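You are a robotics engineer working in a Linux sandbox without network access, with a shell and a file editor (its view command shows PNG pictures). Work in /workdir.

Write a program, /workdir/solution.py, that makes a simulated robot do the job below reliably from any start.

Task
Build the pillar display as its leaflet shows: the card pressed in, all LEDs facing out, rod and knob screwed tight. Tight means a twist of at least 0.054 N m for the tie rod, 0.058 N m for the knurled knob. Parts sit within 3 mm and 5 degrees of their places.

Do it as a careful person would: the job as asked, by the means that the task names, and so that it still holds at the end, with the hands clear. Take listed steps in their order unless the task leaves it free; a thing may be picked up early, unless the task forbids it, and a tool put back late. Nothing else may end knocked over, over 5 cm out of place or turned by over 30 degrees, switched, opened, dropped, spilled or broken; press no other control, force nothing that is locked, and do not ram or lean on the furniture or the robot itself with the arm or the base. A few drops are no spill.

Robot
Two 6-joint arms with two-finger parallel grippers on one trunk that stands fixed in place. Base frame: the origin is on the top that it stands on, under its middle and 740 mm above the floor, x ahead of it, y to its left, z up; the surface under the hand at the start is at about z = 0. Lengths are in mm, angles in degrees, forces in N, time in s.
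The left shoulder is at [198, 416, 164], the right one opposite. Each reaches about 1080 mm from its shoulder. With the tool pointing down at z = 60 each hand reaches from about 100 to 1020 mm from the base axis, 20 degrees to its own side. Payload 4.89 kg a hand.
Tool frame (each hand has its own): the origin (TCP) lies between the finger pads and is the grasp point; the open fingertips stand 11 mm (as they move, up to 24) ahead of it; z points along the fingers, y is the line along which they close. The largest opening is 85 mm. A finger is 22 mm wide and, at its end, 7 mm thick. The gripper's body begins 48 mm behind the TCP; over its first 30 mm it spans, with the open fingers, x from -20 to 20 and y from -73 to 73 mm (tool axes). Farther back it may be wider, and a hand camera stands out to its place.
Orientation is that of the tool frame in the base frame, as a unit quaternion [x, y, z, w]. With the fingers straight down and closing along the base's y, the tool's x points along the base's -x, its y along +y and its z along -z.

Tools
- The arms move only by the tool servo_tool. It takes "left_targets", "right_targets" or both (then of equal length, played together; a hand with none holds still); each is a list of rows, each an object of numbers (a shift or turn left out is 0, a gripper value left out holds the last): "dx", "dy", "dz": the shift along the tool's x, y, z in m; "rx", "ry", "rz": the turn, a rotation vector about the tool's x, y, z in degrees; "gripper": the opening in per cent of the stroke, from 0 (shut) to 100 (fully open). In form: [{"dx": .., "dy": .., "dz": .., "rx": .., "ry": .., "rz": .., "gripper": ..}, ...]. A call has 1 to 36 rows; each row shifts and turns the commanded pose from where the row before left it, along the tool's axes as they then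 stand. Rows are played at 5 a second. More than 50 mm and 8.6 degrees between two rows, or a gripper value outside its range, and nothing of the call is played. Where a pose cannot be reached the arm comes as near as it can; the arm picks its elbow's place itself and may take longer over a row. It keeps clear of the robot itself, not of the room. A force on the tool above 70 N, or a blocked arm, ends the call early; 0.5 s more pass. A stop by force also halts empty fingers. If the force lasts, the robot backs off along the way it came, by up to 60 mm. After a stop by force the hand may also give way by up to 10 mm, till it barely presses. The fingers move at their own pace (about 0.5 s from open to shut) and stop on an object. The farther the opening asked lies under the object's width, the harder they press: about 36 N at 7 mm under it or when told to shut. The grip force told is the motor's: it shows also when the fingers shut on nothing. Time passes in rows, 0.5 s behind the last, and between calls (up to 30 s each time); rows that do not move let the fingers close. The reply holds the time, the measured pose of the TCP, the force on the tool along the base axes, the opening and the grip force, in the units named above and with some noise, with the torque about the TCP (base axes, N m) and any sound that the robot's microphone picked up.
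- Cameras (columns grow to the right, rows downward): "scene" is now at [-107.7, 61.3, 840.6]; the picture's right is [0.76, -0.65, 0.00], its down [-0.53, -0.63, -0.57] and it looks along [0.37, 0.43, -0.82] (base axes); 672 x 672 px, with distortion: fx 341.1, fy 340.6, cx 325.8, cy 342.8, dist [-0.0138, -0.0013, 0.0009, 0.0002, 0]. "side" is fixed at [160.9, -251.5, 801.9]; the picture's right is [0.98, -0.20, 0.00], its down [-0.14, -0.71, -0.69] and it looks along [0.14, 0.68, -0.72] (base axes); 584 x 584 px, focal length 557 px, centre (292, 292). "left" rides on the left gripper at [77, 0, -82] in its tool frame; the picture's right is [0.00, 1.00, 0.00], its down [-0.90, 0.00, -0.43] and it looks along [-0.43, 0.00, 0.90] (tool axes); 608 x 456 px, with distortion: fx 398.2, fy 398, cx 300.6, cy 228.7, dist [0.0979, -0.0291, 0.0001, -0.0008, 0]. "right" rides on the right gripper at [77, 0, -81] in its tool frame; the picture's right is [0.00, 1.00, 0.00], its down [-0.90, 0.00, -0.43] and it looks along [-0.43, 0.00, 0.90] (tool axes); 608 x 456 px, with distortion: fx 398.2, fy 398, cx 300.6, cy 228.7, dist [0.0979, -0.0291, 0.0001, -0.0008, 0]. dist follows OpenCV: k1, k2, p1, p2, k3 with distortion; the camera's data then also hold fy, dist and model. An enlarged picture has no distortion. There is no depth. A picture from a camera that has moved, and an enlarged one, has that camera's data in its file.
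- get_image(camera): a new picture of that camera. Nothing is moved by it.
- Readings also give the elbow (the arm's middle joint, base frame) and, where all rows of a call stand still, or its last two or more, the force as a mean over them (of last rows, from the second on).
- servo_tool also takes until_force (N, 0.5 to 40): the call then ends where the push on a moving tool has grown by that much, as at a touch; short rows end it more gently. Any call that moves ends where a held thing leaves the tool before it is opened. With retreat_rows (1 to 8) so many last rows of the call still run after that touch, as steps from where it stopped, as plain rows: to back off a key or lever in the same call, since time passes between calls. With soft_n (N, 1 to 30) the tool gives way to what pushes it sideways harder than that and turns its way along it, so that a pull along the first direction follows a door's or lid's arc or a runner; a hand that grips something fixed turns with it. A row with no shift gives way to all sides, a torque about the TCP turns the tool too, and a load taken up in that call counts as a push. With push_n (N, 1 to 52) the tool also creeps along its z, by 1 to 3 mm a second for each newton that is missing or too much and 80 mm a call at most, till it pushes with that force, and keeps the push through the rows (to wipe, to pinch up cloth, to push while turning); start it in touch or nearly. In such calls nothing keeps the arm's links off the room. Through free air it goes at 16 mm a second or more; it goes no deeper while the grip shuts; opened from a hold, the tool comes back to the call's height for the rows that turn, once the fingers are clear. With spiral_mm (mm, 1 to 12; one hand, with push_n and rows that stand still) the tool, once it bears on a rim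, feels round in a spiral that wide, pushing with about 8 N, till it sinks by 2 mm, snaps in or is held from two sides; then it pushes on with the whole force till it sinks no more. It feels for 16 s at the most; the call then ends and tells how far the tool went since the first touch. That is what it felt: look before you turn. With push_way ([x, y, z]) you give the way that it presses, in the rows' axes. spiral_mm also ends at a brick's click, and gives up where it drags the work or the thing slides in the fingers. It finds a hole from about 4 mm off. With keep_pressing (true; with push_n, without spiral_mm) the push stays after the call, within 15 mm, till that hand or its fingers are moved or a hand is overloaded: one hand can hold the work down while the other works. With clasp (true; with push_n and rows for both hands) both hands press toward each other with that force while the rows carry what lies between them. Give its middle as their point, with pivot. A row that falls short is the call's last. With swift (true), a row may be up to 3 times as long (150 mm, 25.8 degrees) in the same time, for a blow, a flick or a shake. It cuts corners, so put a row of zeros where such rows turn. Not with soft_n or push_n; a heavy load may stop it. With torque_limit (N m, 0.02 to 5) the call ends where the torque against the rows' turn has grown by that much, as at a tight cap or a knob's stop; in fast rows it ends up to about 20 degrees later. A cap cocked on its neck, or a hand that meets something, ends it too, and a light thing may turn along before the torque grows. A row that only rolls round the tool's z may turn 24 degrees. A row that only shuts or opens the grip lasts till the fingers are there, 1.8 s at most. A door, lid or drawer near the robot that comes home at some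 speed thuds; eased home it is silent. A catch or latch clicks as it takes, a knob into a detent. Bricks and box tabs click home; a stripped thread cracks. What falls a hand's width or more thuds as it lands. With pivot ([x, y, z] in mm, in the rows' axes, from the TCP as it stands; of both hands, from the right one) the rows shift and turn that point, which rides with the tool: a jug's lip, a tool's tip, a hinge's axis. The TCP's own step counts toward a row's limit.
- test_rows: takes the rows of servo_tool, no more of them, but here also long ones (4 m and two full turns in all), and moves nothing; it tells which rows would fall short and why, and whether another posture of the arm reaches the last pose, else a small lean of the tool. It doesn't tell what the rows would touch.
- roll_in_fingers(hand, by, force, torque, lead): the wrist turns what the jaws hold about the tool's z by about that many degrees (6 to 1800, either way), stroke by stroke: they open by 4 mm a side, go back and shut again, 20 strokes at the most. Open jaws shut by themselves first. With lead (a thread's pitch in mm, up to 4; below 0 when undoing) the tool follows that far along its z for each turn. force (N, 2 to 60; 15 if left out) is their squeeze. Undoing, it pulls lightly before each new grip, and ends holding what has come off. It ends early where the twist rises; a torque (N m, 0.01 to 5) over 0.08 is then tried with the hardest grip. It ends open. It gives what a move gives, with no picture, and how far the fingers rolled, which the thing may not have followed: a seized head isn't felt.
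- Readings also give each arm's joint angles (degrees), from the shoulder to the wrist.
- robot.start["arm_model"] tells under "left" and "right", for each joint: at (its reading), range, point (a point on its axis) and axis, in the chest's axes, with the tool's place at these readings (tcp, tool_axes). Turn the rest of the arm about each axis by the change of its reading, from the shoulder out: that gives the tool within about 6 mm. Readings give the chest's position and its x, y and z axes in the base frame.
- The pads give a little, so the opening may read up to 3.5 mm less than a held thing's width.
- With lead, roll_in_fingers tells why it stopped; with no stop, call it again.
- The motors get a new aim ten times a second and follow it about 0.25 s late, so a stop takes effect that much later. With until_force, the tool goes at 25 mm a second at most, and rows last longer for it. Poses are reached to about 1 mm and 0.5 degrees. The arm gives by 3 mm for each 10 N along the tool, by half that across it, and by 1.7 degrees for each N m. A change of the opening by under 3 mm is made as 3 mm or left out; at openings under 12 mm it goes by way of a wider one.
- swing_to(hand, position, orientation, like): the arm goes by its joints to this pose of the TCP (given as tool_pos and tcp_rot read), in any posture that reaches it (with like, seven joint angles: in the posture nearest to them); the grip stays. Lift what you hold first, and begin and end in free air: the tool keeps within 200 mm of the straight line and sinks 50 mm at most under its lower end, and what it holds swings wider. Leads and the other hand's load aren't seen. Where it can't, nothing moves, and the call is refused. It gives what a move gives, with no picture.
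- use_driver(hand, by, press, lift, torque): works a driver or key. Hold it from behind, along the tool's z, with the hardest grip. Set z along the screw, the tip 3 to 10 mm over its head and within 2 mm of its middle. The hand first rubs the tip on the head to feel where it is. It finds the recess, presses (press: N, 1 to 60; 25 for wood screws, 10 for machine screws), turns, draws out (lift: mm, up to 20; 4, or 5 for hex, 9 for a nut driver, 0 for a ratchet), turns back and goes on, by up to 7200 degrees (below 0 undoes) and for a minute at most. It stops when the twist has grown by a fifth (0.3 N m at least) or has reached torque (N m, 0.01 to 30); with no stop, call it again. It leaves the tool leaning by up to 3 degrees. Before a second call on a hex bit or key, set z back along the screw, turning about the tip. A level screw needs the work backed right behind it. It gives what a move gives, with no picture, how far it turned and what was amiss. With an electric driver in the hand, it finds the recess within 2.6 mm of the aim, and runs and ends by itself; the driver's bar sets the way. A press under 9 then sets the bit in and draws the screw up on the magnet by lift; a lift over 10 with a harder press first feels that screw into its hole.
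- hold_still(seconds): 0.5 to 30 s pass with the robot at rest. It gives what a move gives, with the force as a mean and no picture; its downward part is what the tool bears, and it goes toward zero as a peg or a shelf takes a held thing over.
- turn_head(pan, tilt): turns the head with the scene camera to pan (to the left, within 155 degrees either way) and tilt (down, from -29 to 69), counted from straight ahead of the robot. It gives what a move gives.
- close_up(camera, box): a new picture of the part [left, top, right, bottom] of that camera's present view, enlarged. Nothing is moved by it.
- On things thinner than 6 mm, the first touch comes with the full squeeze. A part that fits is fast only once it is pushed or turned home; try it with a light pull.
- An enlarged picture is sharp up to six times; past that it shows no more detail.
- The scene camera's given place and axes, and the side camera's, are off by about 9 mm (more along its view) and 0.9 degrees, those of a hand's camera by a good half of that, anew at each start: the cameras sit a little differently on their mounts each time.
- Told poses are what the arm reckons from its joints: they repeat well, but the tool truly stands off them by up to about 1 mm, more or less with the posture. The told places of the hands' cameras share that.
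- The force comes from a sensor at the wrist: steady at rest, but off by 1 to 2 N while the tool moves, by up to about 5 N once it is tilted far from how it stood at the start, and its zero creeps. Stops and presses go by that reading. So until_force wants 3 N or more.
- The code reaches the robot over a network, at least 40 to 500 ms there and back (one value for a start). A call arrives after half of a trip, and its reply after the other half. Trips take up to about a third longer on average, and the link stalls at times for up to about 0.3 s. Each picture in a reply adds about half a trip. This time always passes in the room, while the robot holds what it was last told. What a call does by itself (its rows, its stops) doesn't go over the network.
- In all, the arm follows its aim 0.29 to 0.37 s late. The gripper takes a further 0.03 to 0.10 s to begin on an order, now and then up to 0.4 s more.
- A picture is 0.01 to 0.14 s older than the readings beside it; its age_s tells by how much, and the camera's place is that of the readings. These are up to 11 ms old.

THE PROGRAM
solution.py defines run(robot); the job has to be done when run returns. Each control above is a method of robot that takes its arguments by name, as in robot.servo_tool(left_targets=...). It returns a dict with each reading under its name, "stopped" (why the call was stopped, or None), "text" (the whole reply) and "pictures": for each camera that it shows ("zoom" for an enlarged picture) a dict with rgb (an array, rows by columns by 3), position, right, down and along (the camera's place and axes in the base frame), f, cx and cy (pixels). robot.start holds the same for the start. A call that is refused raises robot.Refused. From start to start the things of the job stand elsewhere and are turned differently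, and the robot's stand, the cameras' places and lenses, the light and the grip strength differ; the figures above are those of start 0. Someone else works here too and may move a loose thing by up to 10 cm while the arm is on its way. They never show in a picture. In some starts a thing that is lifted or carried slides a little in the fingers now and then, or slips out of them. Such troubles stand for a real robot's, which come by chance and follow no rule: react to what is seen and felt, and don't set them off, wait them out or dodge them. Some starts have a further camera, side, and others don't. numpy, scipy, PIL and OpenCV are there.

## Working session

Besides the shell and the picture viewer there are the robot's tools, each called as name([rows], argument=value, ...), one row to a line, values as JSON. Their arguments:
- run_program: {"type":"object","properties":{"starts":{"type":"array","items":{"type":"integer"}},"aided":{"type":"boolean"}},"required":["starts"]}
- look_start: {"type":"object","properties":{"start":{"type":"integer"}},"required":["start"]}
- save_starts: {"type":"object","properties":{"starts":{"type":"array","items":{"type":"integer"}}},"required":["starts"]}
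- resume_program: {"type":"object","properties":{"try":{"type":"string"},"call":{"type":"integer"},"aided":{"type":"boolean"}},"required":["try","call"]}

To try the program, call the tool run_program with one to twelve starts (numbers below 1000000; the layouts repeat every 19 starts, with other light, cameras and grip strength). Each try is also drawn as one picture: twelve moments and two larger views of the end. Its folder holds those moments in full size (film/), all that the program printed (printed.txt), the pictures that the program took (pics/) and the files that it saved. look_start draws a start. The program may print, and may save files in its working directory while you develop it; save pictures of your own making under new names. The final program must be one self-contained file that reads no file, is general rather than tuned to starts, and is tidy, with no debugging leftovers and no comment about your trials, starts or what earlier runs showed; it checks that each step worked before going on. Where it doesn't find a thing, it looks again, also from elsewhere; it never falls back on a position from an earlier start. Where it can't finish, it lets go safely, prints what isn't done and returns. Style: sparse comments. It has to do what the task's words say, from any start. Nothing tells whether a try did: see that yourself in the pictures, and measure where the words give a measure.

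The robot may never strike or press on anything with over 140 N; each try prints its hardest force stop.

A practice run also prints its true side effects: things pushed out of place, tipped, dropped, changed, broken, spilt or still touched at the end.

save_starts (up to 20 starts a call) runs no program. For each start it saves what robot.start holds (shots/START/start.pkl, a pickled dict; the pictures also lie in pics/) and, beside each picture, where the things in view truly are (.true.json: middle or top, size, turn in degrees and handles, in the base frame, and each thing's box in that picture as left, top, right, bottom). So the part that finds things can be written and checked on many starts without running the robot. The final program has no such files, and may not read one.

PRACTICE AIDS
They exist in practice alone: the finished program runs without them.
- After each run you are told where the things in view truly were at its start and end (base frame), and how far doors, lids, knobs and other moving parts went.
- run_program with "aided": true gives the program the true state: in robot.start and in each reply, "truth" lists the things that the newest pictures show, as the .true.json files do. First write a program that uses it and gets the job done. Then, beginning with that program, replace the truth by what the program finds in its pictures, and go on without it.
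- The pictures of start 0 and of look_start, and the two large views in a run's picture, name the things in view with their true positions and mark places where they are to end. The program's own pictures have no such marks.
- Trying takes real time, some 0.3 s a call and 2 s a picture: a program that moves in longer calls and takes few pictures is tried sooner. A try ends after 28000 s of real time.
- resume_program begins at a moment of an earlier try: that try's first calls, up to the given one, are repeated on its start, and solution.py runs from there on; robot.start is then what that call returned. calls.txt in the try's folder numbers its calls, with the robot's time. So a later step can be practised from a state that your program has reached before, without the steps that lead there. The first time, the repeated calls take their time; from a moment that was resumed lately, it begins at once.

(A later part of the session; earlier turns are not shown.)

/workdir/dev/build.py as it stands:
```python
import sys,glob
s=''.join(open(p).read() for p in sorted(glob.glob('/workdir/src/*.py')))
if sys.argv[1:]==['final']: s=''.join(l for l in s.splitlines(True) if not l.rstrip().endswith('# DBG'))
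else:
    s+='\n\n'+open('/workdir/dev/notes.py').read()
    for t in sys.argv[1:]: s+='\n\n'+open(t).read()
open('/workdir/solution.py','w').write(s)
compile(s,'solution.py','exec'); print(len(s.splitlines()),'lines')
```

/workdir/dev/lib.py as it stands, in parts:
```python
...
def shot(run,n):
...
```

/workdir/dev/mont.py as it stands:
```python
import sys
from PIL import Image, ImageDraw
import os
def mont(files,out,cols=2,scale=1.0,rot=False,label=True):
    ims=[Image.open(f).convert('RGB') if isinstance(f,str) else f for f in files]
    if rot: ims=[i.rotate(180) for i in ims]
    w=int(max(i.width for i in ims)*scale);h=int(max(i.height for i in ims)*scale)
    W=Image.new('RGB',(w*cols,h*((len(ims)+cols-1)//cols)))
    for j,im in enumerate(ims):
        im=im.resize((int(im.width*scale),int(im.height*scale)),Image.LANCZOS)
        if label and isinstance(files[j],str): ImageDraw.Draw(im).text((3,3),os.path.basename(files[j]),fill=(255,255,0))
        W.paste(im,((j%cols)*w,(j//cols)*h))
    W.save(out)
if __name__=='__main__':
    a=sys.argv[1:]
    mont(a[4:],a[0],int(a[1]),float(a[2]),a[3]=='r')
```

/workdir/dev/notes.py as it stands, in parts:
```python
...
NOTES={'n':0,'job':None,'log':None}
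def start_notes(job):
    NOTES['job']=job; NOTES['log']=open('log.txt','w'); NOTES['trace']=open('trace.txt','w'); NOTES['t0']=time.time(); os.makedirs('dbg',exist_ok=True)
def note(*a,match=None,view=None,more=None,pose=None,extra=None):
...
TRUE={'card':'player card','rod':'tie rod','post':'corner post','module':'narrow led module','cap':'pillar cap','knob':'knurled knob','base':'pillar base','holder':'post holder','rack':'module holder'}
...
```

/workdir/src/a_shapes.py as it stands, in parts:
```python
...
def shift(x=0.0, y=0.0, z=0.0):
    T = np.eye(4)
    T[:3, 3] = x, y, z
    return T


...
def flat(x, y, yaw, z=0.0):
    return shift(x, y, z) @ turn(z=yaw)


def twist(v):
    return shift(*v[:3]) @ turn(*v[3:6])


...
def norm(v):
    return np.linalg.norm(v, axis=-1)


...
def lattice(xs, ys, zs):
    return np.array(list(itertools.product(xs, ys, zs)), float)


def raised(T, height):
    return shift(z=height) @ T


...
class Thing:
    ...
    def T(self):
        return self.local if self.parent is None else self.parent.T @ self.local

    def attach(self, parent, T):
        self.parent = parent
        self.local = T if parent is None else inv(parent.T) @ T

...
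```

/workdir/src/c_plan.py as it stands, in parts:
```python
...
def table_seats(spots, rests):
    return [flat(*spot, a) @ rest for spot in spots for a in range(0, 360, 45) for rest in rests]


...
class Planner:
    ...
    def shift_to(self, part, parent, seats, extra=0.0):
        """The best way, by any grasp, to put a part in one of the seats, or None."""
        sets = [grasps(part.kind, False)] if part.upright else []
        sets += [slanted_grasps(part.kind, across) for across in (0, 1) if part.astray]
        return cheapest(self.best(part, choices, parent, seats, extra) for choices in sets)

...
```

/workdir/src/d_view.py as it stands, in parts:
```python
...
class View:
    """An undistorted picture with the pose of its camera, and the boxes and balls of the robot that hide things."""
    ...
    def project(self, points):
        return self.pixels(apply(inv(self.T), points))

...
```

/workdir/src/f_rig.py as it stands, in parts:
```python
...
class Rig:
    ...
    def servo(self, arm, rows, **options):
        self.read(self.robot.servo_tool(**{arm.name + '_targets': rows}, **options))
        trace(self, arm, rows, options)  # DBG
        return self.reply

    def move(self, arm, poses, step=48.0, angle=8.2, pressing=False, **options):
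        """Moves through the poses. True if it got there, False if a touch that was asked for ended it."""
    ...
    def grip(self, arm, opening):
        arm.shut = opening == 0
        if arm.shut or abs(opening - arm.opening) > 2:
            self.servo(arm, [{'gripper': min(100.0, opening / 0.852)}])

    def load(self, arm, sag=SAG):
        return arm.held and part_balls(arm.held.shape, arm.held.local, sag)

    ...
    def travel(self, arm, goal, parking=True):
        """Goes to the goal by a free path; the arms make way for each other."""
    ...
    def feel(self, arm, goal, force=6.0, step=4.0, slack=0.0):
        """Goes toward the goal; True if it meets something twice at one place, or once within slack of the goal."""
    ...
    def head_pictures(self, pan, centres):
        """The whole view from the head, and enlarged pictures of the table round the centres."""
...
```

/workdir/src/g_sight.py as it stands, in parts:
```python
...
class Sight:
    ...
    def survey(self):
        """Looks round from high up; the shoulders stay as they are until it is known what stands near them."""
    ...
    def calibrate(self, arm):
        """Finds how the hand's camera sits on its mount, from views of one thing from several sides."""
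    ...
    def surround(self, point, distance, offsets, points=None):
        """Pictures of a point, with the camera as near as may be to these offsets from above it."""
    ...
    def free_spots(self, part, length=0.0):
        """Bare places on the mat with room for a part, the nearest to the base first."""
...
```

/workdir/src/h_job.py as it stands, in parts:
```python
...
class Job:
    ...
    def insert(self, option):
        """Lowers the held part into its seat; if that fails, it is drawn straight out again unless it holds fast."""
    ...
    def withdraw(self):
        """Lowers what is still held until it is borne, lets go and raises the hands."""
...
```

View /tmp/a.png

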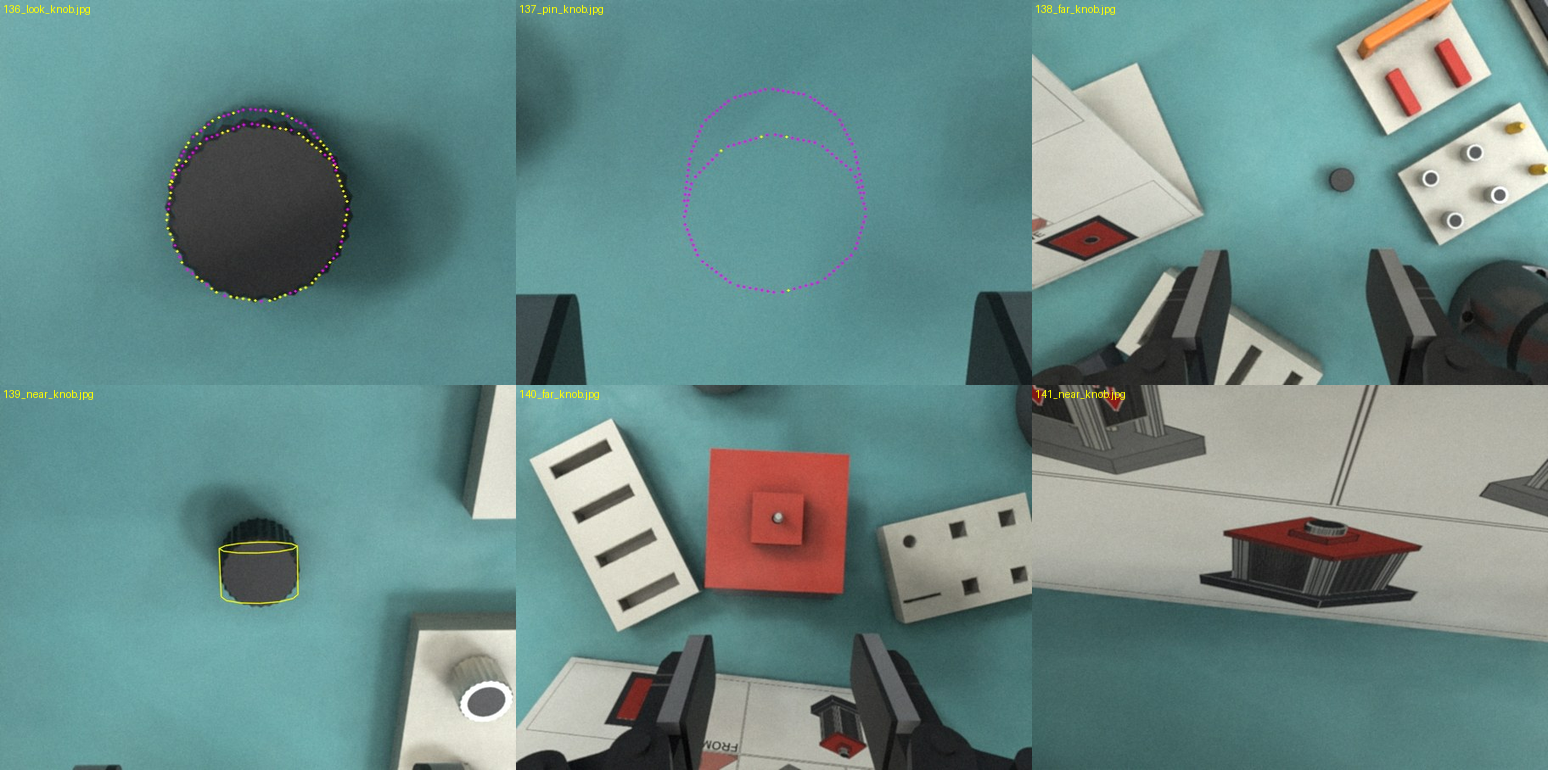

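```bash
cd /workdir && python3 - <<'EOF'
import sys; sys.path.insert(0,'/workdir/dev')
from lib import *
d=shot('040_start71',139)[3]
for t in d['truth']: print({k:v for k,v in t.items()}) if 'knob' in t['name'] else 0
d=shot('040_start71',140)[3]
for t in d['truth']: print({k:v for k,v in t.items()}) if 'cap' in t['name'] else 0
EOF
cat dev/foot.py | head -40; ls dev; tail -5 runs/040_start78/trace.txt | cut -c1-250
```

```text
{'name': 'knurled knob', 'centre': [309.0, -331.0, 9.0], 'size': [28.0, 28.0, 17.0], 'yaw': 144.0, 'tilt': 0, 'foot_top_z': [0.0, 17.0]}
{'name': 'pillar cap', 'centre': [218.0, 65.0, 161.0], 'size': [99.0, 99.0, 26.0], 'yaw': 177.0, 'tilt': 0, 'foot_top_z': [148.0, 174.0]}
def run(robot):
    job=Job(robot); start_notes(job); rig=job.rig; L,R=rig.arms
    import json
    E=json.loads('[[-2.096, 419.154, 857.8, -1.002, 0.003, 0.004],[-1.194, 663.289, 313.348, -0.222, -0.106, -0.451],[-1.195, 662.808, 275.248, -0.222, -0.105, -0.449]]')
    def go(arm,*cs): rig.move(arm,curve(arm,[arm.config(arm.aim)]+[np.array(c,float) for c in cs]))
    def up(arm,z): c=arm.config(arm.aim); c[2]=z; c[1]=min(c[1],480); return c
    rig.in_the_way=lambda *a:False
    go(L,up(L,700)); go(R,up(R,740),E[0])
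    c=np.array(E[1]); c[2]+=130; go(L,c,E[1]); rig.grip(L,52); go(L,E[2]); rig.grip(L,0)
    home=L.aim; print('grip',L.opening,L.T[:3,3])
    def lift(off,tag):
        rig.move(L,shift(*off,3)@home,5); rig.servo(L,[{},{},{}]); f0=rig.force(L); t0=np.array(rig.reply['left_wrist_torque'])
        for z in range(9,100,3):
            rig.move(L,shift(*off,z)@home,5,pressing=True); f=rig.force(L)-f0; t=np.array(rig.reply['left_wrist_torque'])-t0
            if norm(f)>2.5: break
        print(tag,off,'z',z,'f',f.round(1),'t',t.round(3),[k for k in rig.reply if 'leant' in k or 'touch' in k])
        rig.move(L,shift(*off,3)@home,10)
    for h in (-2.1,-2.6):
        c=np.array(E[0]); c[0]=h
        go(R,c)
        for off in ((0,0),(0,8),(12,0),(0,16),(25,0),(45,0),(-15,16)):
            try: lift(off,h)
            except Trouble as t: print(t)
        rig.move(L,shift(0,0,3)@home,10)
    rig.move(L,home,5); rig.grip(L,50); rig.move(L,raised(home,80))
base0.py
base1.py
build.py
card_only.py
chk.py
dead.py
det2.py
det3.py
det_data.py
det_test.py
drops.py
ed.py
foot.py
hand2.py
hand3.py
hand4.py
hand5.py
hand_test.py
he4.npy
inject.py
layouts.py
lib.py
m1.py
m2.py
m3.py
m4.py
meas.py
mont.py
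moved.py
notes.py
path.py
plan_test.py
probe.py
resc.py
resc2.py
resc3.py
self.py
show.py
slips.py
src_040
state.py
stray_data.py
stray_test.py
t.py
tail_survey.py
why.py
1049.2 r 15 {} [ 313.4 -133.5  305.7] 35.9 [-1.5, -0.2, 1.7]   {"right joints allow a turn about the tool's z of": [330.0, -20.0]}
1057.9 r 36 {} [172.5 -51.8 305.5] 35.9 [-1.1, 0.0, 1.8]   {"right joints allow a turn about the tool's z of": [50.0, -290.0]}
1059.1 r 1 {} [172.5 -51.8 305.5] 35.9 [-1.3, 0.0, 1.7]   {"right joints allow a turn about the tool's z of": [50.0, -290.0]}
1063.9 r 15 {} [ 208.2 -236.7  303.1] 35.9 [-0.4, -0.8, 2.2]   {"right joints allow a turn about the tool's z of": [190.0, -160.0]}
1067.2 r 9 {} [ 291.7 -133.8  312.8] 35.9 [-1.5, -0.9, 1.8]   {"right joints allow a turn about the tool's z of": [150.0, -190.0]}
```

```bash
cd /workdir && cat > dev/fall.py <<'EOF'
import traceback
def run(robot):
    job=Job(robot); start_notes(job); rig=job.rig; sight=job.sight; w=job.world
    rng=np.random.default_rng(int(abs(robot.start['right_tool_pos'][1])*10+robot.start['pictures']['scene']['rgb'].sum()%1000))
    sides = np.array([(1, 0), (-0.5, 0.87), (-0.5, -0.87), (0, 0)])
    def find(kind):
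        return next((x for x in NOTES.get('truth') or [] if x['name']==TRUE[kind]),None)
    def where(kind):
        for pan in (45,-45):
            rig.head_pictures(pan,[])
            if find(kind): return find(kind)
    try:
        sight.survey()
        main=min(w.arms,key=lambda arm: norm(arm.foot-job.base.T[:3,3])); sight.calibrate(main)
        for kind,count in (('knob',5),('cap',3)):
          part=sight.kit[kind]
          try:
            for k in range(count):
                o=min((o for a in [0] for o in [job.planner.shift_to(part,None,table_seats(sight.free_spots(part)[:3],[np.eye(4)]))] if o),default=None)
                if o is None: print('no option',kind); break
                arm=o.arm; sight.calibrate(arm); rig.grip(arm,85 if kind=='cap' else 60); G=part.T@o.grasp.G
                rig.travel(arm,raised(G,50)); rig.feel(arm,G); rig.grip(arm,0); rig.move(arm,raised(G,30),10)
                if arm.opening<5: print('missed'); break
                part.attach(arm,raised(part.T,30)); arm.held=part
                at=job.base.T[:2,3]+rng.uniform(0.1,1)*(part.T[:2,3]-job.base.T[:2,3])
                for _ in range(8):
                    try: rig.travel(arm,shift(*at,205)@twist(np.r_[0,0,0,rng.uniform(-9,9,2),0])@shift(*-part.T[:3,3])@arm.T); break
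                    except NoWay: at=job.base.T[:2,3]+rng.uniform(-100,100,2)
                at=part.T[:2,3]; arm.held=None; rig.servo(arm,[{'gripper':(arm.opening+5)/.852},{},{},{},{},{},{},{},{}]); arm.shut=False
                part.attach(None,shift(*at)); w.things.remove(part)
                views=sight.surround(np.r_[at,20],400,170*sides); t=find(kind) or where(kind)
                note('far',kind,at.round(),t,view=views[-1],more=views,extra=dict(t=t,at=at))
                print(kind,at.round(),t and (t['centre'],t['size'],t['yaw'],t['tilt']))
                if not t: break
                c=np.array(t['centre'])
                close=sight.surround(c,260,95*sides[:3],lattice(*np.add.outer(c,(-45,45) if kind=='knob' else (-75,75))))
                if close: note('near',kind,find(kind),view=close[0],more=close,extra=dict(t=find(kind) or t))
                if c[2]<0 or kind=='cap' and t['tilt']>5: break
                part.attach(None,flat(c[0],c[1],t['yaw'],t['foot_top_z'][0]+(4 if 45<t['tilt']<135 else 0))); w.things.append(part)
          except Trouble as t: print(kind,t); job.withdraw()
    except Exception: print(traceback.format_exc()[-900:])
    job.withdraw()
EOF
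python3 dev/build.py dev/fall.py
```

```text
2530 lines
```

run_program(starts=[71,80,78,96,98], aided=true)

```text
start 71: the program ran to its end; ended at 334 s after 124 calls; force stops 0; side effects: pillar knob on the floor; picture: runs/042_start71/film.png
truly, at the start (base frame, mm): pillar base middle [218.0, 65.0, 21.0], turned -93.0 degrees; corner post middle [197.0, 319.0, 75.0], turned -77.0 degrees; corner post middle [209.0, 266.0, 75.0], turned -77.0 degrees; corner post middle [259.0, 334.0, 75.0], turned -77.0 degrees; corner post middle [271.0, 280.0, 75.0], turned -77.0 degrees; narrow led module middle [132.0, -146.0, 64.0], turned -64.0 degrees; narrow led module middle [181.0, -122.0, 64.0], turned -64.0 degrees; narrow led module middle [229.0, -98.0, 64.0], turned -64.0 degrees; narrow led module middle [278.0, -74.0, 64.0], turned -64.0 degrees; pillar cap middle [174.0, -307.0, 13.0], turned 175.0 degrees; player card middle [284.0, 227.0, 34.0], turned -77.0 degrees; tie rod middle [218.0, 213.0, 83.0], turned -77.0 degrees; knurled knob middle [364.0, -294.0, 9.0], turned 134.0 degrees; pillar leaflet middle [475.0, 24.0, 133.0], turned -97.0 degrees; carrying handle middle [421.0, -470.0, 26.0], turned -90.0 degrees; side lock middle [359.0, -438.0, 16.0], turned -90.0 degrees
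truly, at the end (base frame, mm): pillar base middle [218.0, 65.0, 21.0], turned -93.0 degrees; corner post middle [197.0, 319.0, 75.0], turned -77.0 degrees; corner post middle [209.0, 266.0, 75.0], turned -77.0 degrees; corner post middle [259.0, 334.0, 75.0], turned -77.0 degrees; corner post middle [271.0, 280.0, 75.0], turned -77.0 degrees; narrow led module middle [132.0, -146.0, 64.0], turned -64.0 degrees; narrow led module middle [181.0, -122.0, 64.0], turned -64.0 degrees; narrow led module middle [229.0, -98.0, 64.0], turned -64.0 degrees; narrow led module middle [278.0, -74.0, 64.0], turned -64.0 degrees; pillar cap middle [174.0, -307.0, 13.0], turned 175.0 degrees; player card middle [284.0, 227.0, 34.0], turned -77.0 degrees; tie rod middle [218.0, 213.0, 83.0], turned -77.0 degrees; knurled knob middle [-66.0, 127.0, -731.0], turned 138.0 degrees; pillar leaflet middle [475.0, 24.0, 133.0], turned -97.0 degrees; module holder middle [205.0, -110.0, 14.0], turned -64.0 degrees; post holder middle [240.0, 273.0, 14.0], turned -77.0 degrees
knob [ 314. -183.] ([330.0, -207.0, 9.0], [28.0, 28.0, 17.0], 135.0, 0)
knob [257. -31.] ([258.0, -31.0, 37.0], [28.0, 28.0, 17.0], 137.0, 0)
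knob [224.  53.] ([166.0, 19.0, 43.0], [28.0, 28.0, 17.0], -110.0, 0)
knob [179.  32.] ([-66.0, 127.0, -731.0], [28.0, 28.0, 17.0], 138.0, 0)

    return cheapest(self.best(part, choices, parent, seats, extra) for choices in sets)
                    ~~~~~~~~~^^^^^^^^^^^^^^^^^^^^^^^^^^^^^^^^^^^^^
  File "solution.py", line 613, in best
    best = cheapest([best, self.seating(part, arm, choices[k], parent, seats, picks[k] + extra)])
                           ~~~~~~~~~~~~^^^^^^^^^^^^^^^^^^^^^^^^^^^^^^^^^^^^^^^^^^^^^^^^^^^^^^^^
  File "solution.py", line 590, in seating
    costs = extra + self.rate(arm, strokes, grasp.width + LOOSE, [part])
                    ~~~~~~~~~^^^^^^^^^^^^^^^^^^^^^^^^^^^^^^^^^^^^^^^^^^^
  File "solution.py", line 571, in rate
    config, cost = arm.config(T), np.full(len(T), np.inf)
                   ~~~~~~~~~~^^^
  File "solution.py", line 304, in config
    x, z = T[..., :3, 0], T[..., :3, 2]
           ~^^^^^^^^^^^^
IndexError: too many indices for array: array is 1-dimensional, but 2 were indexed

start 80: the program ran to its end; ended at 453 s after 170 calls; force stops 0; side effects: none; picture: runs/042_start80/film.png
truly, at the start (base frame, mm): pillar base middle [349.0, 54.0, 21.0], turned -154.0 degrees; corner post middle [224.0, 328.0, 75.0], turned -91.0 degrees; corner post middle [223.0, 273.0, 75.0], turned -91.0 degrees; corner post middle [288.0, 327.0, 75.0], turned -91.0 degrees; corner post middle [287.0, 272.0, 75.0], turned -91.0 degrees; narrow led module middle [237.0, -103.0, 64.0], turned -92.0 degrees; narrow led module middle [291.0, -105.0, 64.0], turned -92.0 degrees; narrow led module middle [345.0, -107.0, 64.0], turned -92.0 degrees; narrow led module middle [399.0, -108.0, 64.0], turned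 -92.0 degrees; pillar cap middle [135.0, -257.0, 13.0], turned 144.0 degrees; player card middle [286.0, 217.0, 34.0], turned -91.0 degrees; tie rod middle [219.0, 220.0, 83.0], turned -91.0 degrees; knurled knob middle [178.0, -4.0, 9.0], turned -139.0 degrees; pillar leaflet middle [570.0, 154.0, 133.0], turned -88.0 degrees; module holder middle [318.0, -106.0, 14.0], turned -92.0 degrees; post holder middle [255.0, 273.0, 14.0], turned -91.0 degrees
truly, at the end (base frame, mm): 
knob [300.  35.] ([300.0, 38.0, 43.0], [28.0, 28.0, 17.0], -133.0, 0)
knob [304.  39.] ([299.0, 45.0, 43.0], [28.0, 28.0, 17.0], -133.0, 0)
knob [339.  52.] ([337.0, 52.0, 43.0], [28.0, 28.0, 17.0], -133.0, 0)
knob [345.  52.] ([238.0, 13.0, 9.0], [28.0, 28.0, 17.0], 148.0, 0)
knob [315.  41.] ([313.0, 41.0, 43.0], [28.0, 28.0, 17.0], 147.0, 0)
cap [ 247. -109.] None

start 78: the program ran to its end; ended at 564 s after 220 calls; force stops 0; side effects: none; picture: runs/042_start78/film.png
truly, at the start (base frame, mm): pillar base middle [356.0, -71.0, 21.0], turned 153.0 degrees; corner post middle [326.0, 226.0, 75.0], turned -102.0 degrees; corner post middle [315.0, 172.0, 75.0], turned -102.0 degrees; corner post middle [389.0, 212.0, 75.0], turned -102.0 degrees; corner post middle [378.0, 158.0, 75.0], turned -102.0 degrees; narrow led module middle [310.0, -230.0, 64.0], turned -99.0 degrees; narrow led module middle [363.0, -239.0, 64.0], turned -99.0 degrees; narrow led module middle [416.0, -248.0, 64.0], turned -99.0 degrees; narrow led module middle [470.0, -256.0, 64.0], turned -99.0 degrees; pillar cap middle [489.0, -412.0, 13.0], turned 26.0 degrees; player card middle [367.0, 105.0, 34.0], turned -102.0 degrees; tie rod middle [301.0, 120.0, 83.0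], turned -102.0 degrees; knurled knob middle [169.0, -167.0, 9.0], turned -170.0 degrees; pillar leaflet middle [627.0, -54.0, 133.0], turned -90.0 degrees; carrying handle middle [471.0, -620.0, 26.0], turned -90.0 degrees; lock holder middle [435.0, -620.0, 7.0], turned -90.0 degrees
truly, at the end (base frame, mm): pillar base middle [356.0, -71.0, 21.0], turned 153.0 degrees; corner post middle [326.0, 226.0, 75.0], turned -102.0 degrees; corner post middle [315.0, 172.0, 75.0], turned -102.0 degrees; corner post middle [389.0, 212.0, 75.0], turned -102.0 degrees; corner post middle [378.0, 158.0, 75.0], turned -102.0 degrees; narrow led module middle [310.0, -230.0, 64.0], turned -99.0 degrees; narrow led module middle [363.0, -239.0, 64.0], turned -99.0 degrees; narrow led module middle [416.0, -248.0, 64.0], turned -99.0 degrees; narrow led module middle [469.0, -256.0, 64.0], turned -99.0 degrees; pillar cap middle [361.0, -92.0, 48.0], turned 24.0 degrees; player card middle [367.0, 105.0, 34.0], turned -102.0 degrees; tie rod middle [301.0, 120.0, 83.0], turned -102.0 degrees; knurled knob middle [302.0, -38.0, 43.0], turned -76.0 degrees; module holder middle [390.0, -243.0, 14.0], turned -99.0 degrees; pillar leaflet middle [627.0, -54.0, 133.0], turned -90.0 degrees; post holder middle [346.0, 165.0, 14.0], turned -102.0 degrees
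knob [ 226. -142.] ([223.0, -146.0, 9.0], [28.0, 28.0, 17.0], 179.0, 0)
knob [ 258. -126.] ([235.0, -73.0, 9.0], [28.0, 28.0, 17.0], -169.0, 180)
knob [242. -74.] ([250.0, -76.0, 9.0], [28.0, 28.0, 17.0], -169.0, 180)
knob [323. -73.] ([301.0, -66.0, 48.0], [28.0, 28.0, 17.0], -110.0, 90)
knob [326. -68.] ([302.0, -38.0, 43.0], [28.0, 28.0, 17.0], -76.0, 0)
cap [ 480. -415.] ([472.0, -395.0, 13.0], [99.0, 99.0, 26.0], 30.0, 0)
cap [ 417. -239.] ([413.0, -251.0, 137.0], [99.0, 99.0, 26.0], 25.0, 0)
cap [ 368. -108.] ([361.0, -92.0, 48.0], [99.0, 99.0, 26.0], 24.0, 0)

start 96: the program ran to its end; ended at 228 s after 76 calls; force stops 0; side effects: none; picture: runs/042_start96/film.png
truly, at the start (base frame, mm): pillar base middle [257.0, -7.0, 21.0], turned -76.0 degrees; corner post middle [175.0, 256.0, 75.0], turned -70.0 degrees; corner post middle [194.0, 205.0, 75.0], turned -70.0 degrees; corner post middle [236.0, 278.0, 75.0], turned -70.0 degrees; corner post middle [254.0, 226.0, 75.0], turned -70.0 degrees; narrow led module middle [242.0, -229.0, 64.0], turned -88.0 degrees; narrow led module middle [296.0, -227.0, 64.0], turned -88.0 degrees; narrow led module middle [350.0, -225.0, 64.0], turned -88.0 degrees; narrow led module middle [404.0, -223.0, 64.0], turned -88.0 degrees; pillar cap middle [208.0, -375.0, 13.0], turned -81.0 degrees; player card middle [273.0, 174.0, 34.0], turned -70.0 degrees; tie rod middle [209.0, 154.0, 83.0], turned -71.0 degrees; knurled knob middle [120.0, -109.0, 9.0], turned 37.0 degrees; pillar leaflet middle [562.0, 93.0, 133.0], turned -87.0 degrees; carrying handle middle [421.0, -570.0, 26.0], turned -90.0 degrees; side lock middle [359.0, -538.0, 16.0], turned -90.0 degrees
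truly, at the end (base frame, mm): pillar base middle [257.0, -7.0, 21.0], turned -76.0 degrees; corner post middle [175.0, 256.0, 75.0], turned -70.0 degrees; corner post middle [194.0, 205.0, 75.0], turned -70.0 degrees; corner post middle [236.0, 278.0, 75.0], turned -70.0 degrees; corner post middle [254.0, 226.0, 75.0], turned -70.0 degrees; narrow led module middle [242.0, -229.0, 64.0], turned -88.0 degrees; narrow led module middle [296.0, -227.0, 64.0], turned -88.0 degrees; narrow led module middle [350.0, -225.0, 64.0], turned -88.0 degrees; narrow led module middle [404.0, -223.0, 64.0], turned -88.0 degrees; pillar cap middle [234.0, -109.0, 20.0], turned 98.0 degrees; player card middle [273.0, 174.0, 34.0], turned -70.0 degrees; tie rod middle [209.0, 154.0, 83.0], turned -71.0 degrees; knurled knob middle [113.0, -119.0, 9.0], turned 30.0 degrees; module holder middle [323.0, -226.0, 14.0], turned -88.0 degrees; magnet foot middle [262.0, -514.0, 18.0], turned -90.0 degrees; magnet foot middle [208.0, -514.0, 18.0], turned -90.0 degrees
missed
cap [ 236. -177.] ([234.0, -109.0, 20.0], [99.0, 99.0, 26.0], 98.0, 155)

start 98: the program ran to its end; ended at 358 s after 130 calls; force stops 0; side effects: none; picture: runs/042_start98/film.png
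truly, at the start (base frame, mm): pillar base middle [235.0, 230.0, 21.0], turned 69.0 degrees; corner post middle [395.0, 384.0, 75.0], turned -92.0 degrees; corner post middle [393.0, 329.0, 75.0], turned -92.0 degrees; corner post middle [459.0, 382.0, 75.0], turned -92.0 degrees; corner post middle [457.0, 327.0, 75.0], turned -92.0 degrees; narrow led module middle [299.0, -5.0, 64.0], turned -84.0 degrees; narrow led module middle [353.0, 1.0, 64.0], turned -84.0 degrees; narrow led module middle [407.0, 7.0, 64.0], turned -84.0 degrees; narrow led module middle [461.0, 12.0, 64.0], turned -84.0 degrees; pillar cap middle [157.0, -116.0, 13.0], turned 13.0 degrees; player card middle [456.0, 272.0, 34.0], turned -92.0 degrees; tie rod middle [388.0, 276.0, 83.0], turned -92.0 degrees; knurled knob middle [361.0, -285.0, 9.0], turned 105.0 degrees; pillar leaflet middle [611.0, 151.0, 133.0], turned -89.0 degrees; module holder middle [380.0, 4.0, 14.0], turned -84.0 degrees; post holder middle [425.0, 328.0, 14.0], turned -92.0 degrees
truly, at the end (base frame, mm): pillar base middle [235.0, 230.0, 21.0], turned 69.0 degrees; corner post middle [395.0, 384.0, 75.0], turned -92.0 degrees; corner post middle [393.0, 329.0, 75.0], turned -92.0 degrees; corner post middle [459.0, 382.0, 75.0], turned -92.0 degrees; corner post middle [457.0, 327.0, 75.0], turned -92.0 degrees; narrow led module middle [299.0, -5.0, 64.0], turned -84.0 degrees; narrow led module middle [353.0, 1.0, 64.0], turned -84.0 degrees; narrow led module middle [407.0, 7.0, 64.0], turned -84.0 degrees; narrow led module middle [461.0, 12.0, 64.0], turned -84.0 degrees; pillar cap middle [223.0, 195.0, 50.0], turned 10.0 degrees; player card middle [456.0, 272.0, 34.0], turned -92.0 degrees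; tie rod middle [388.0, 276.0, 83.0], turned -92.0 degrees; knurled knob middle [234.0, 150.0, 14.0], turned 159.0 degrees; module holder middle [380.0, 4.0, 14.0], turned -84.0 degrees; post holder middle [425.0, 328.0, 14.0], turned -92.0 degrees; pillar leaflet middle [611.0, 151.0, 133.0], turned -89.0 degrees
knob [251. 170.] ([233.0, 146.0, 14.0], [28.0, 28.0, 17.0], 160.0, 90)
knob [233. 148.] ([234.0, 150.0, 14.0], [28.0, 28.0, 17.0], 159.0, 90)
no option knob
cap [190.  33.] ([190.0, 34.0, 13.0], [99.0, 99.0, 26.0], 13.0, 0)
cap [227. 196.] ([223.0, 195.0, 50.0], [99.0, 99.0, 26.0], 10.0, 6)
```

```bash
cd /workdir && for s in 71 80 78 96 98; do echo == $s; grep -v "^[0-9]* \(far\|near\|cal\)" runs/042_start$s/log.txt | cut -c1-120 | awk '/spot/{printf "%s:%s:%s%s%s%s; ",$3,$4,$5,$6,$7,$8; next}{print}' ; done
```

```text
== 71
rack:2:1.20[198.-118.]; cap:2:0.58[167.-315.]; knob:2:1.08[363.-308.]; base:3:0.62[212.57.]-93; holder:3:0.57[230.264.]-77; knob:3:0.53[159.114.]0; base:6:1.09[208.74.]-93; holder:6:0.69[221.279.]-77; knob:6:0.55[268.18.]0; knob:7:1.23[355.-287.]; base:15:1.29[218.71.]-93; holder:15:0.52[230.-99.]-152; cap:15:1.04[175.-304.]; holder:16:0.58[236.-478.]; holder:17:0.96[241.274.]-77; holder:18:0.51[228.-107.]; cap:18:1.20[170.-312.]; holder:19:0.57[241.269.]-77; holder:20:0.55[243.232.]-78; 91 survey 20 [  690.   660. -1350.] base 1.29 holder 0.96 rack 1.20 cap 1.20 knob 1.23
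91 leaflet [476.  21. -96.]
117 eye left 5 [-3.65 -0.79  9.95  0.1   0.2  -0.02  5.81  0.34 -0.18  0.08] 0.22
117 eye left 5 [-3.65 -0.79  9.94  0.11  0.2  -0.01 -0.   -0.   -0.17 -0.01] 0.22
117 eye left 5 [-3.65 -0.79  9.94  0.1   0.2  -0.01  0.    0.   -0.17  0.01] 0.22
== 80
base:2:0.78[364.49.]-154; rack:2:0.89[331.-110.]; cap:2:1.02[149.-260.]; knob:2:1.24[194.-8.]0; base:3:0.94[364.49.]-154; holder:3:0.78[272.270.]-91; base:6:1.06[350.35.]-154; holder:6:0.72[255.254.]-90; rack:7:1.05[318.-123.]; cap:7:0.75[135.-274.]; base:15:0.84[348.51.]-154; rack:15:0.90[317.-109.]; cap:15:0.84[134.-263.]; base:16:0.52[255.-646.]; base:17:0.61[347.43.]-154; holder:17:0.92[253.264.]-91; base:18:1.08[344.50.]-154; rack:18:1.32[314.-109.]; cap:18:1.00[131.-261.]; base:20:1.18[344.49.]-153; holder:20:0.74[250.253.]-90; 108 survey 20 [  710.   660. -1380.] base 1.18 holder 0.92 rack 1.32 cap 1.02 knob 1.24
108 leaflet [572. 148. -88.]
141 eye left 5 [ 5.09  2.58 15.67  0.18  0.35  0.13 -5.82 -1.62  0.31 -0.52] 0.20
141 eye left 5 [ 5.09  2.6  15.67  0.18  0.35  0.13 -0.    0.    0.32  0.01] 0.20
141 eye left 5 [ 5.09  2.59 15.67  0.18  0.35  0.13  0.   -0.    0.32 -0.  ] 0.20
== 78
base:2:1.06[366.-77.]152; rack:2:0.90[389.-245.]; knob:2:1.20[176.-168.]; holder:3:0.71[356.160.]-103; holder:6:1.03[353.147.]-103; base:7:0.58[359.-89.]152; rack:7:1.06[379.-258.]; cap:7:0.72[482.-425.]; cap:8:1.27[486.-433.]; base:9:0.55[416.-244.]; rack:9:0.51[624.118.]-90; holder:13:0.56[366.-233.]; rack:13:1.00[390.-238.]; base:15:1.20[361.-68.]153; holder:15:0.60[371.-236.]; rack:15:1.01[394.-240.]; holder:16:0.54[291.-616.]; rack:16:0.53[292.-635.]; holder:17:1.03[349.163.]-102; holder:18:0.55[295.-615.]; rack:18:1.38[393.-243.]; holder:19:0.80[344.160.]-102; holder:20:0.72[348.148.]-102; 97 survey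 20 [  740.   510. -1480.] base 1.20 holder 1.03 rack 1.38 cap 1.27 knob 1.20
97 leaflet [637. -58. -90.]
125 eye right 5 [-2.75  0.05 -6.85  0.25  0.19 -0.08  3.78  5.42 -0.03  0.02] 0.23
125 eye right 5 [-2.75  0.02 -6.81  0.25  0.19 -0.04  0.01 -0.   -0.02 -0.04] 0.23
125 eye right 5 [-2.74  0.01 -6.81  0.25  0.18 -0.04 -0.   -0.01 -0.02 -0.  ] 0.23
== 96
base:2:1.03[250.10.]-76; rack:2:0.84[318.-208.]; knob:2:1.19[113.-93.]0; base:3:0.75[250.10.]-76; holder:3:1.03[214.232.]-70; base:6:1.13[270.9.]-76; holder:6:0.80[229.230.]-70; rack:7:0.92[335.-208.]; holder:13:0.53[357.-232.]; cap:13:0.90[215.-382.]; holder:15:0.51[353.-225.]; rack:15:1.42[326.-230.]; cap:15:1.11[212.-379.]; holder:16:0.71[254.-560.]; holder:17:0.98[228.213.]-70; holder:18:0.55[302.-221.]; 87 survey 20 [  710.   570. -1410.] base 1.13 holder 1.03 rack 1.42 cap 1.11 knob 1.19
87 leaflet [572. 101. -86.]
113 eye left 5 [ -0.16  -4.4   -9.46  -0.02  -0.01  -0.12  12.93 -15.91  -0.17  -0.58] 0.16
113 eye left 5 [-0.15 -4.38 -9.46 -0.02 -0.02 -0.12  0.    0.   -0.17 -0.  ] 0.16
113 eye left 5 [-0.16 -4.39 -9.46 -0.02 -0.01 -0.11 -0.    0.   -0.17 -0.  ] 0.16
== 98
rack:2:1.02[372.0.]-84; cap:2:1.35[155.-119.]; knob:2:1.21[360.-289.]; base:3:1.01[235.227.]69; holder:3:0.57[414.324.]-92; rack:3:0.79[371.-0.]96; base:6:1.01[235.228.]69; rack:6:1.31[376.0.]-84; holder:12:0.81[419.315.]-93; base:15:1.31[237.231.]69; holder:15:0.82[426.329.]-92; holder:16:0.50[274.-425.]; holder:17:1.06[427.327.]-92; holder:18:0.59[288.-416.]; holder:20:0.86[415.322.]-92; 88 survey 20 [  740.   700. -1270.] base 1.31 holder 1.06 rack 1.31 cap 1.35 knob 1.21
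88 leaflet [612. 151. -90.]
115 eye left 5 [ 1.85  0.23  0.65  0.3  -0.14  0.07 -1.17  2.2  -0.16 -0.32] 0.33
115 eye left 5 [ 1.46  0.49 -0.04  0.32 -0.09  0.15  0.1  -0.05  0.08 -0.07] 0.24
115 eye left 5 [ 1.46  0.47 -0.04  0.32 -0.09  0.16  0.    0.    0.08 -0.  ] 0.24
```

```bash
cd /workdir && python3 - <<'EOF'
import sys; sys.path.insert(0,'/workdir/dev')
from lib import *
ims=[]
for f in sorted(glob.glob('/workdir/runs/042*/dbg/*near_knob.pkl')):
    d=pickle.load(open(f,'rb')); t=d['extra']['t']
    for m in d['more'][:2]:
        v=View(m['rgb'],m['f'],m['centre'],m['T']); c=v.project(np.array(t['centre'])); r=int(30*v.f/norm(v.T[:3,3]-t['centre']))
        im=cv2.getRectSubPix(v.rgb,(2*r,2*r),tuple(c)); im=cv2.resize(np.clip(im*1.7,0,255).astype(np.uint8),(220,220))
        cv2.putText(im,f"{f.split('/')[3][-2:]} {f.split('/')[-1][:3]} t{t['tilt']} z{t['centre'][2]:.0f}",(3,12),0,0.45,(255,255,0)); ims.append(im)
ims+= [ims[0]*0]*(-len(ims)%8)
Image.fromarray(np.vstack([np.hstack(ims[i:i+8]) for i in range(0,len(ims),8)])).save('/tmp/a.png')
EOF
```

```text
(no output)
```

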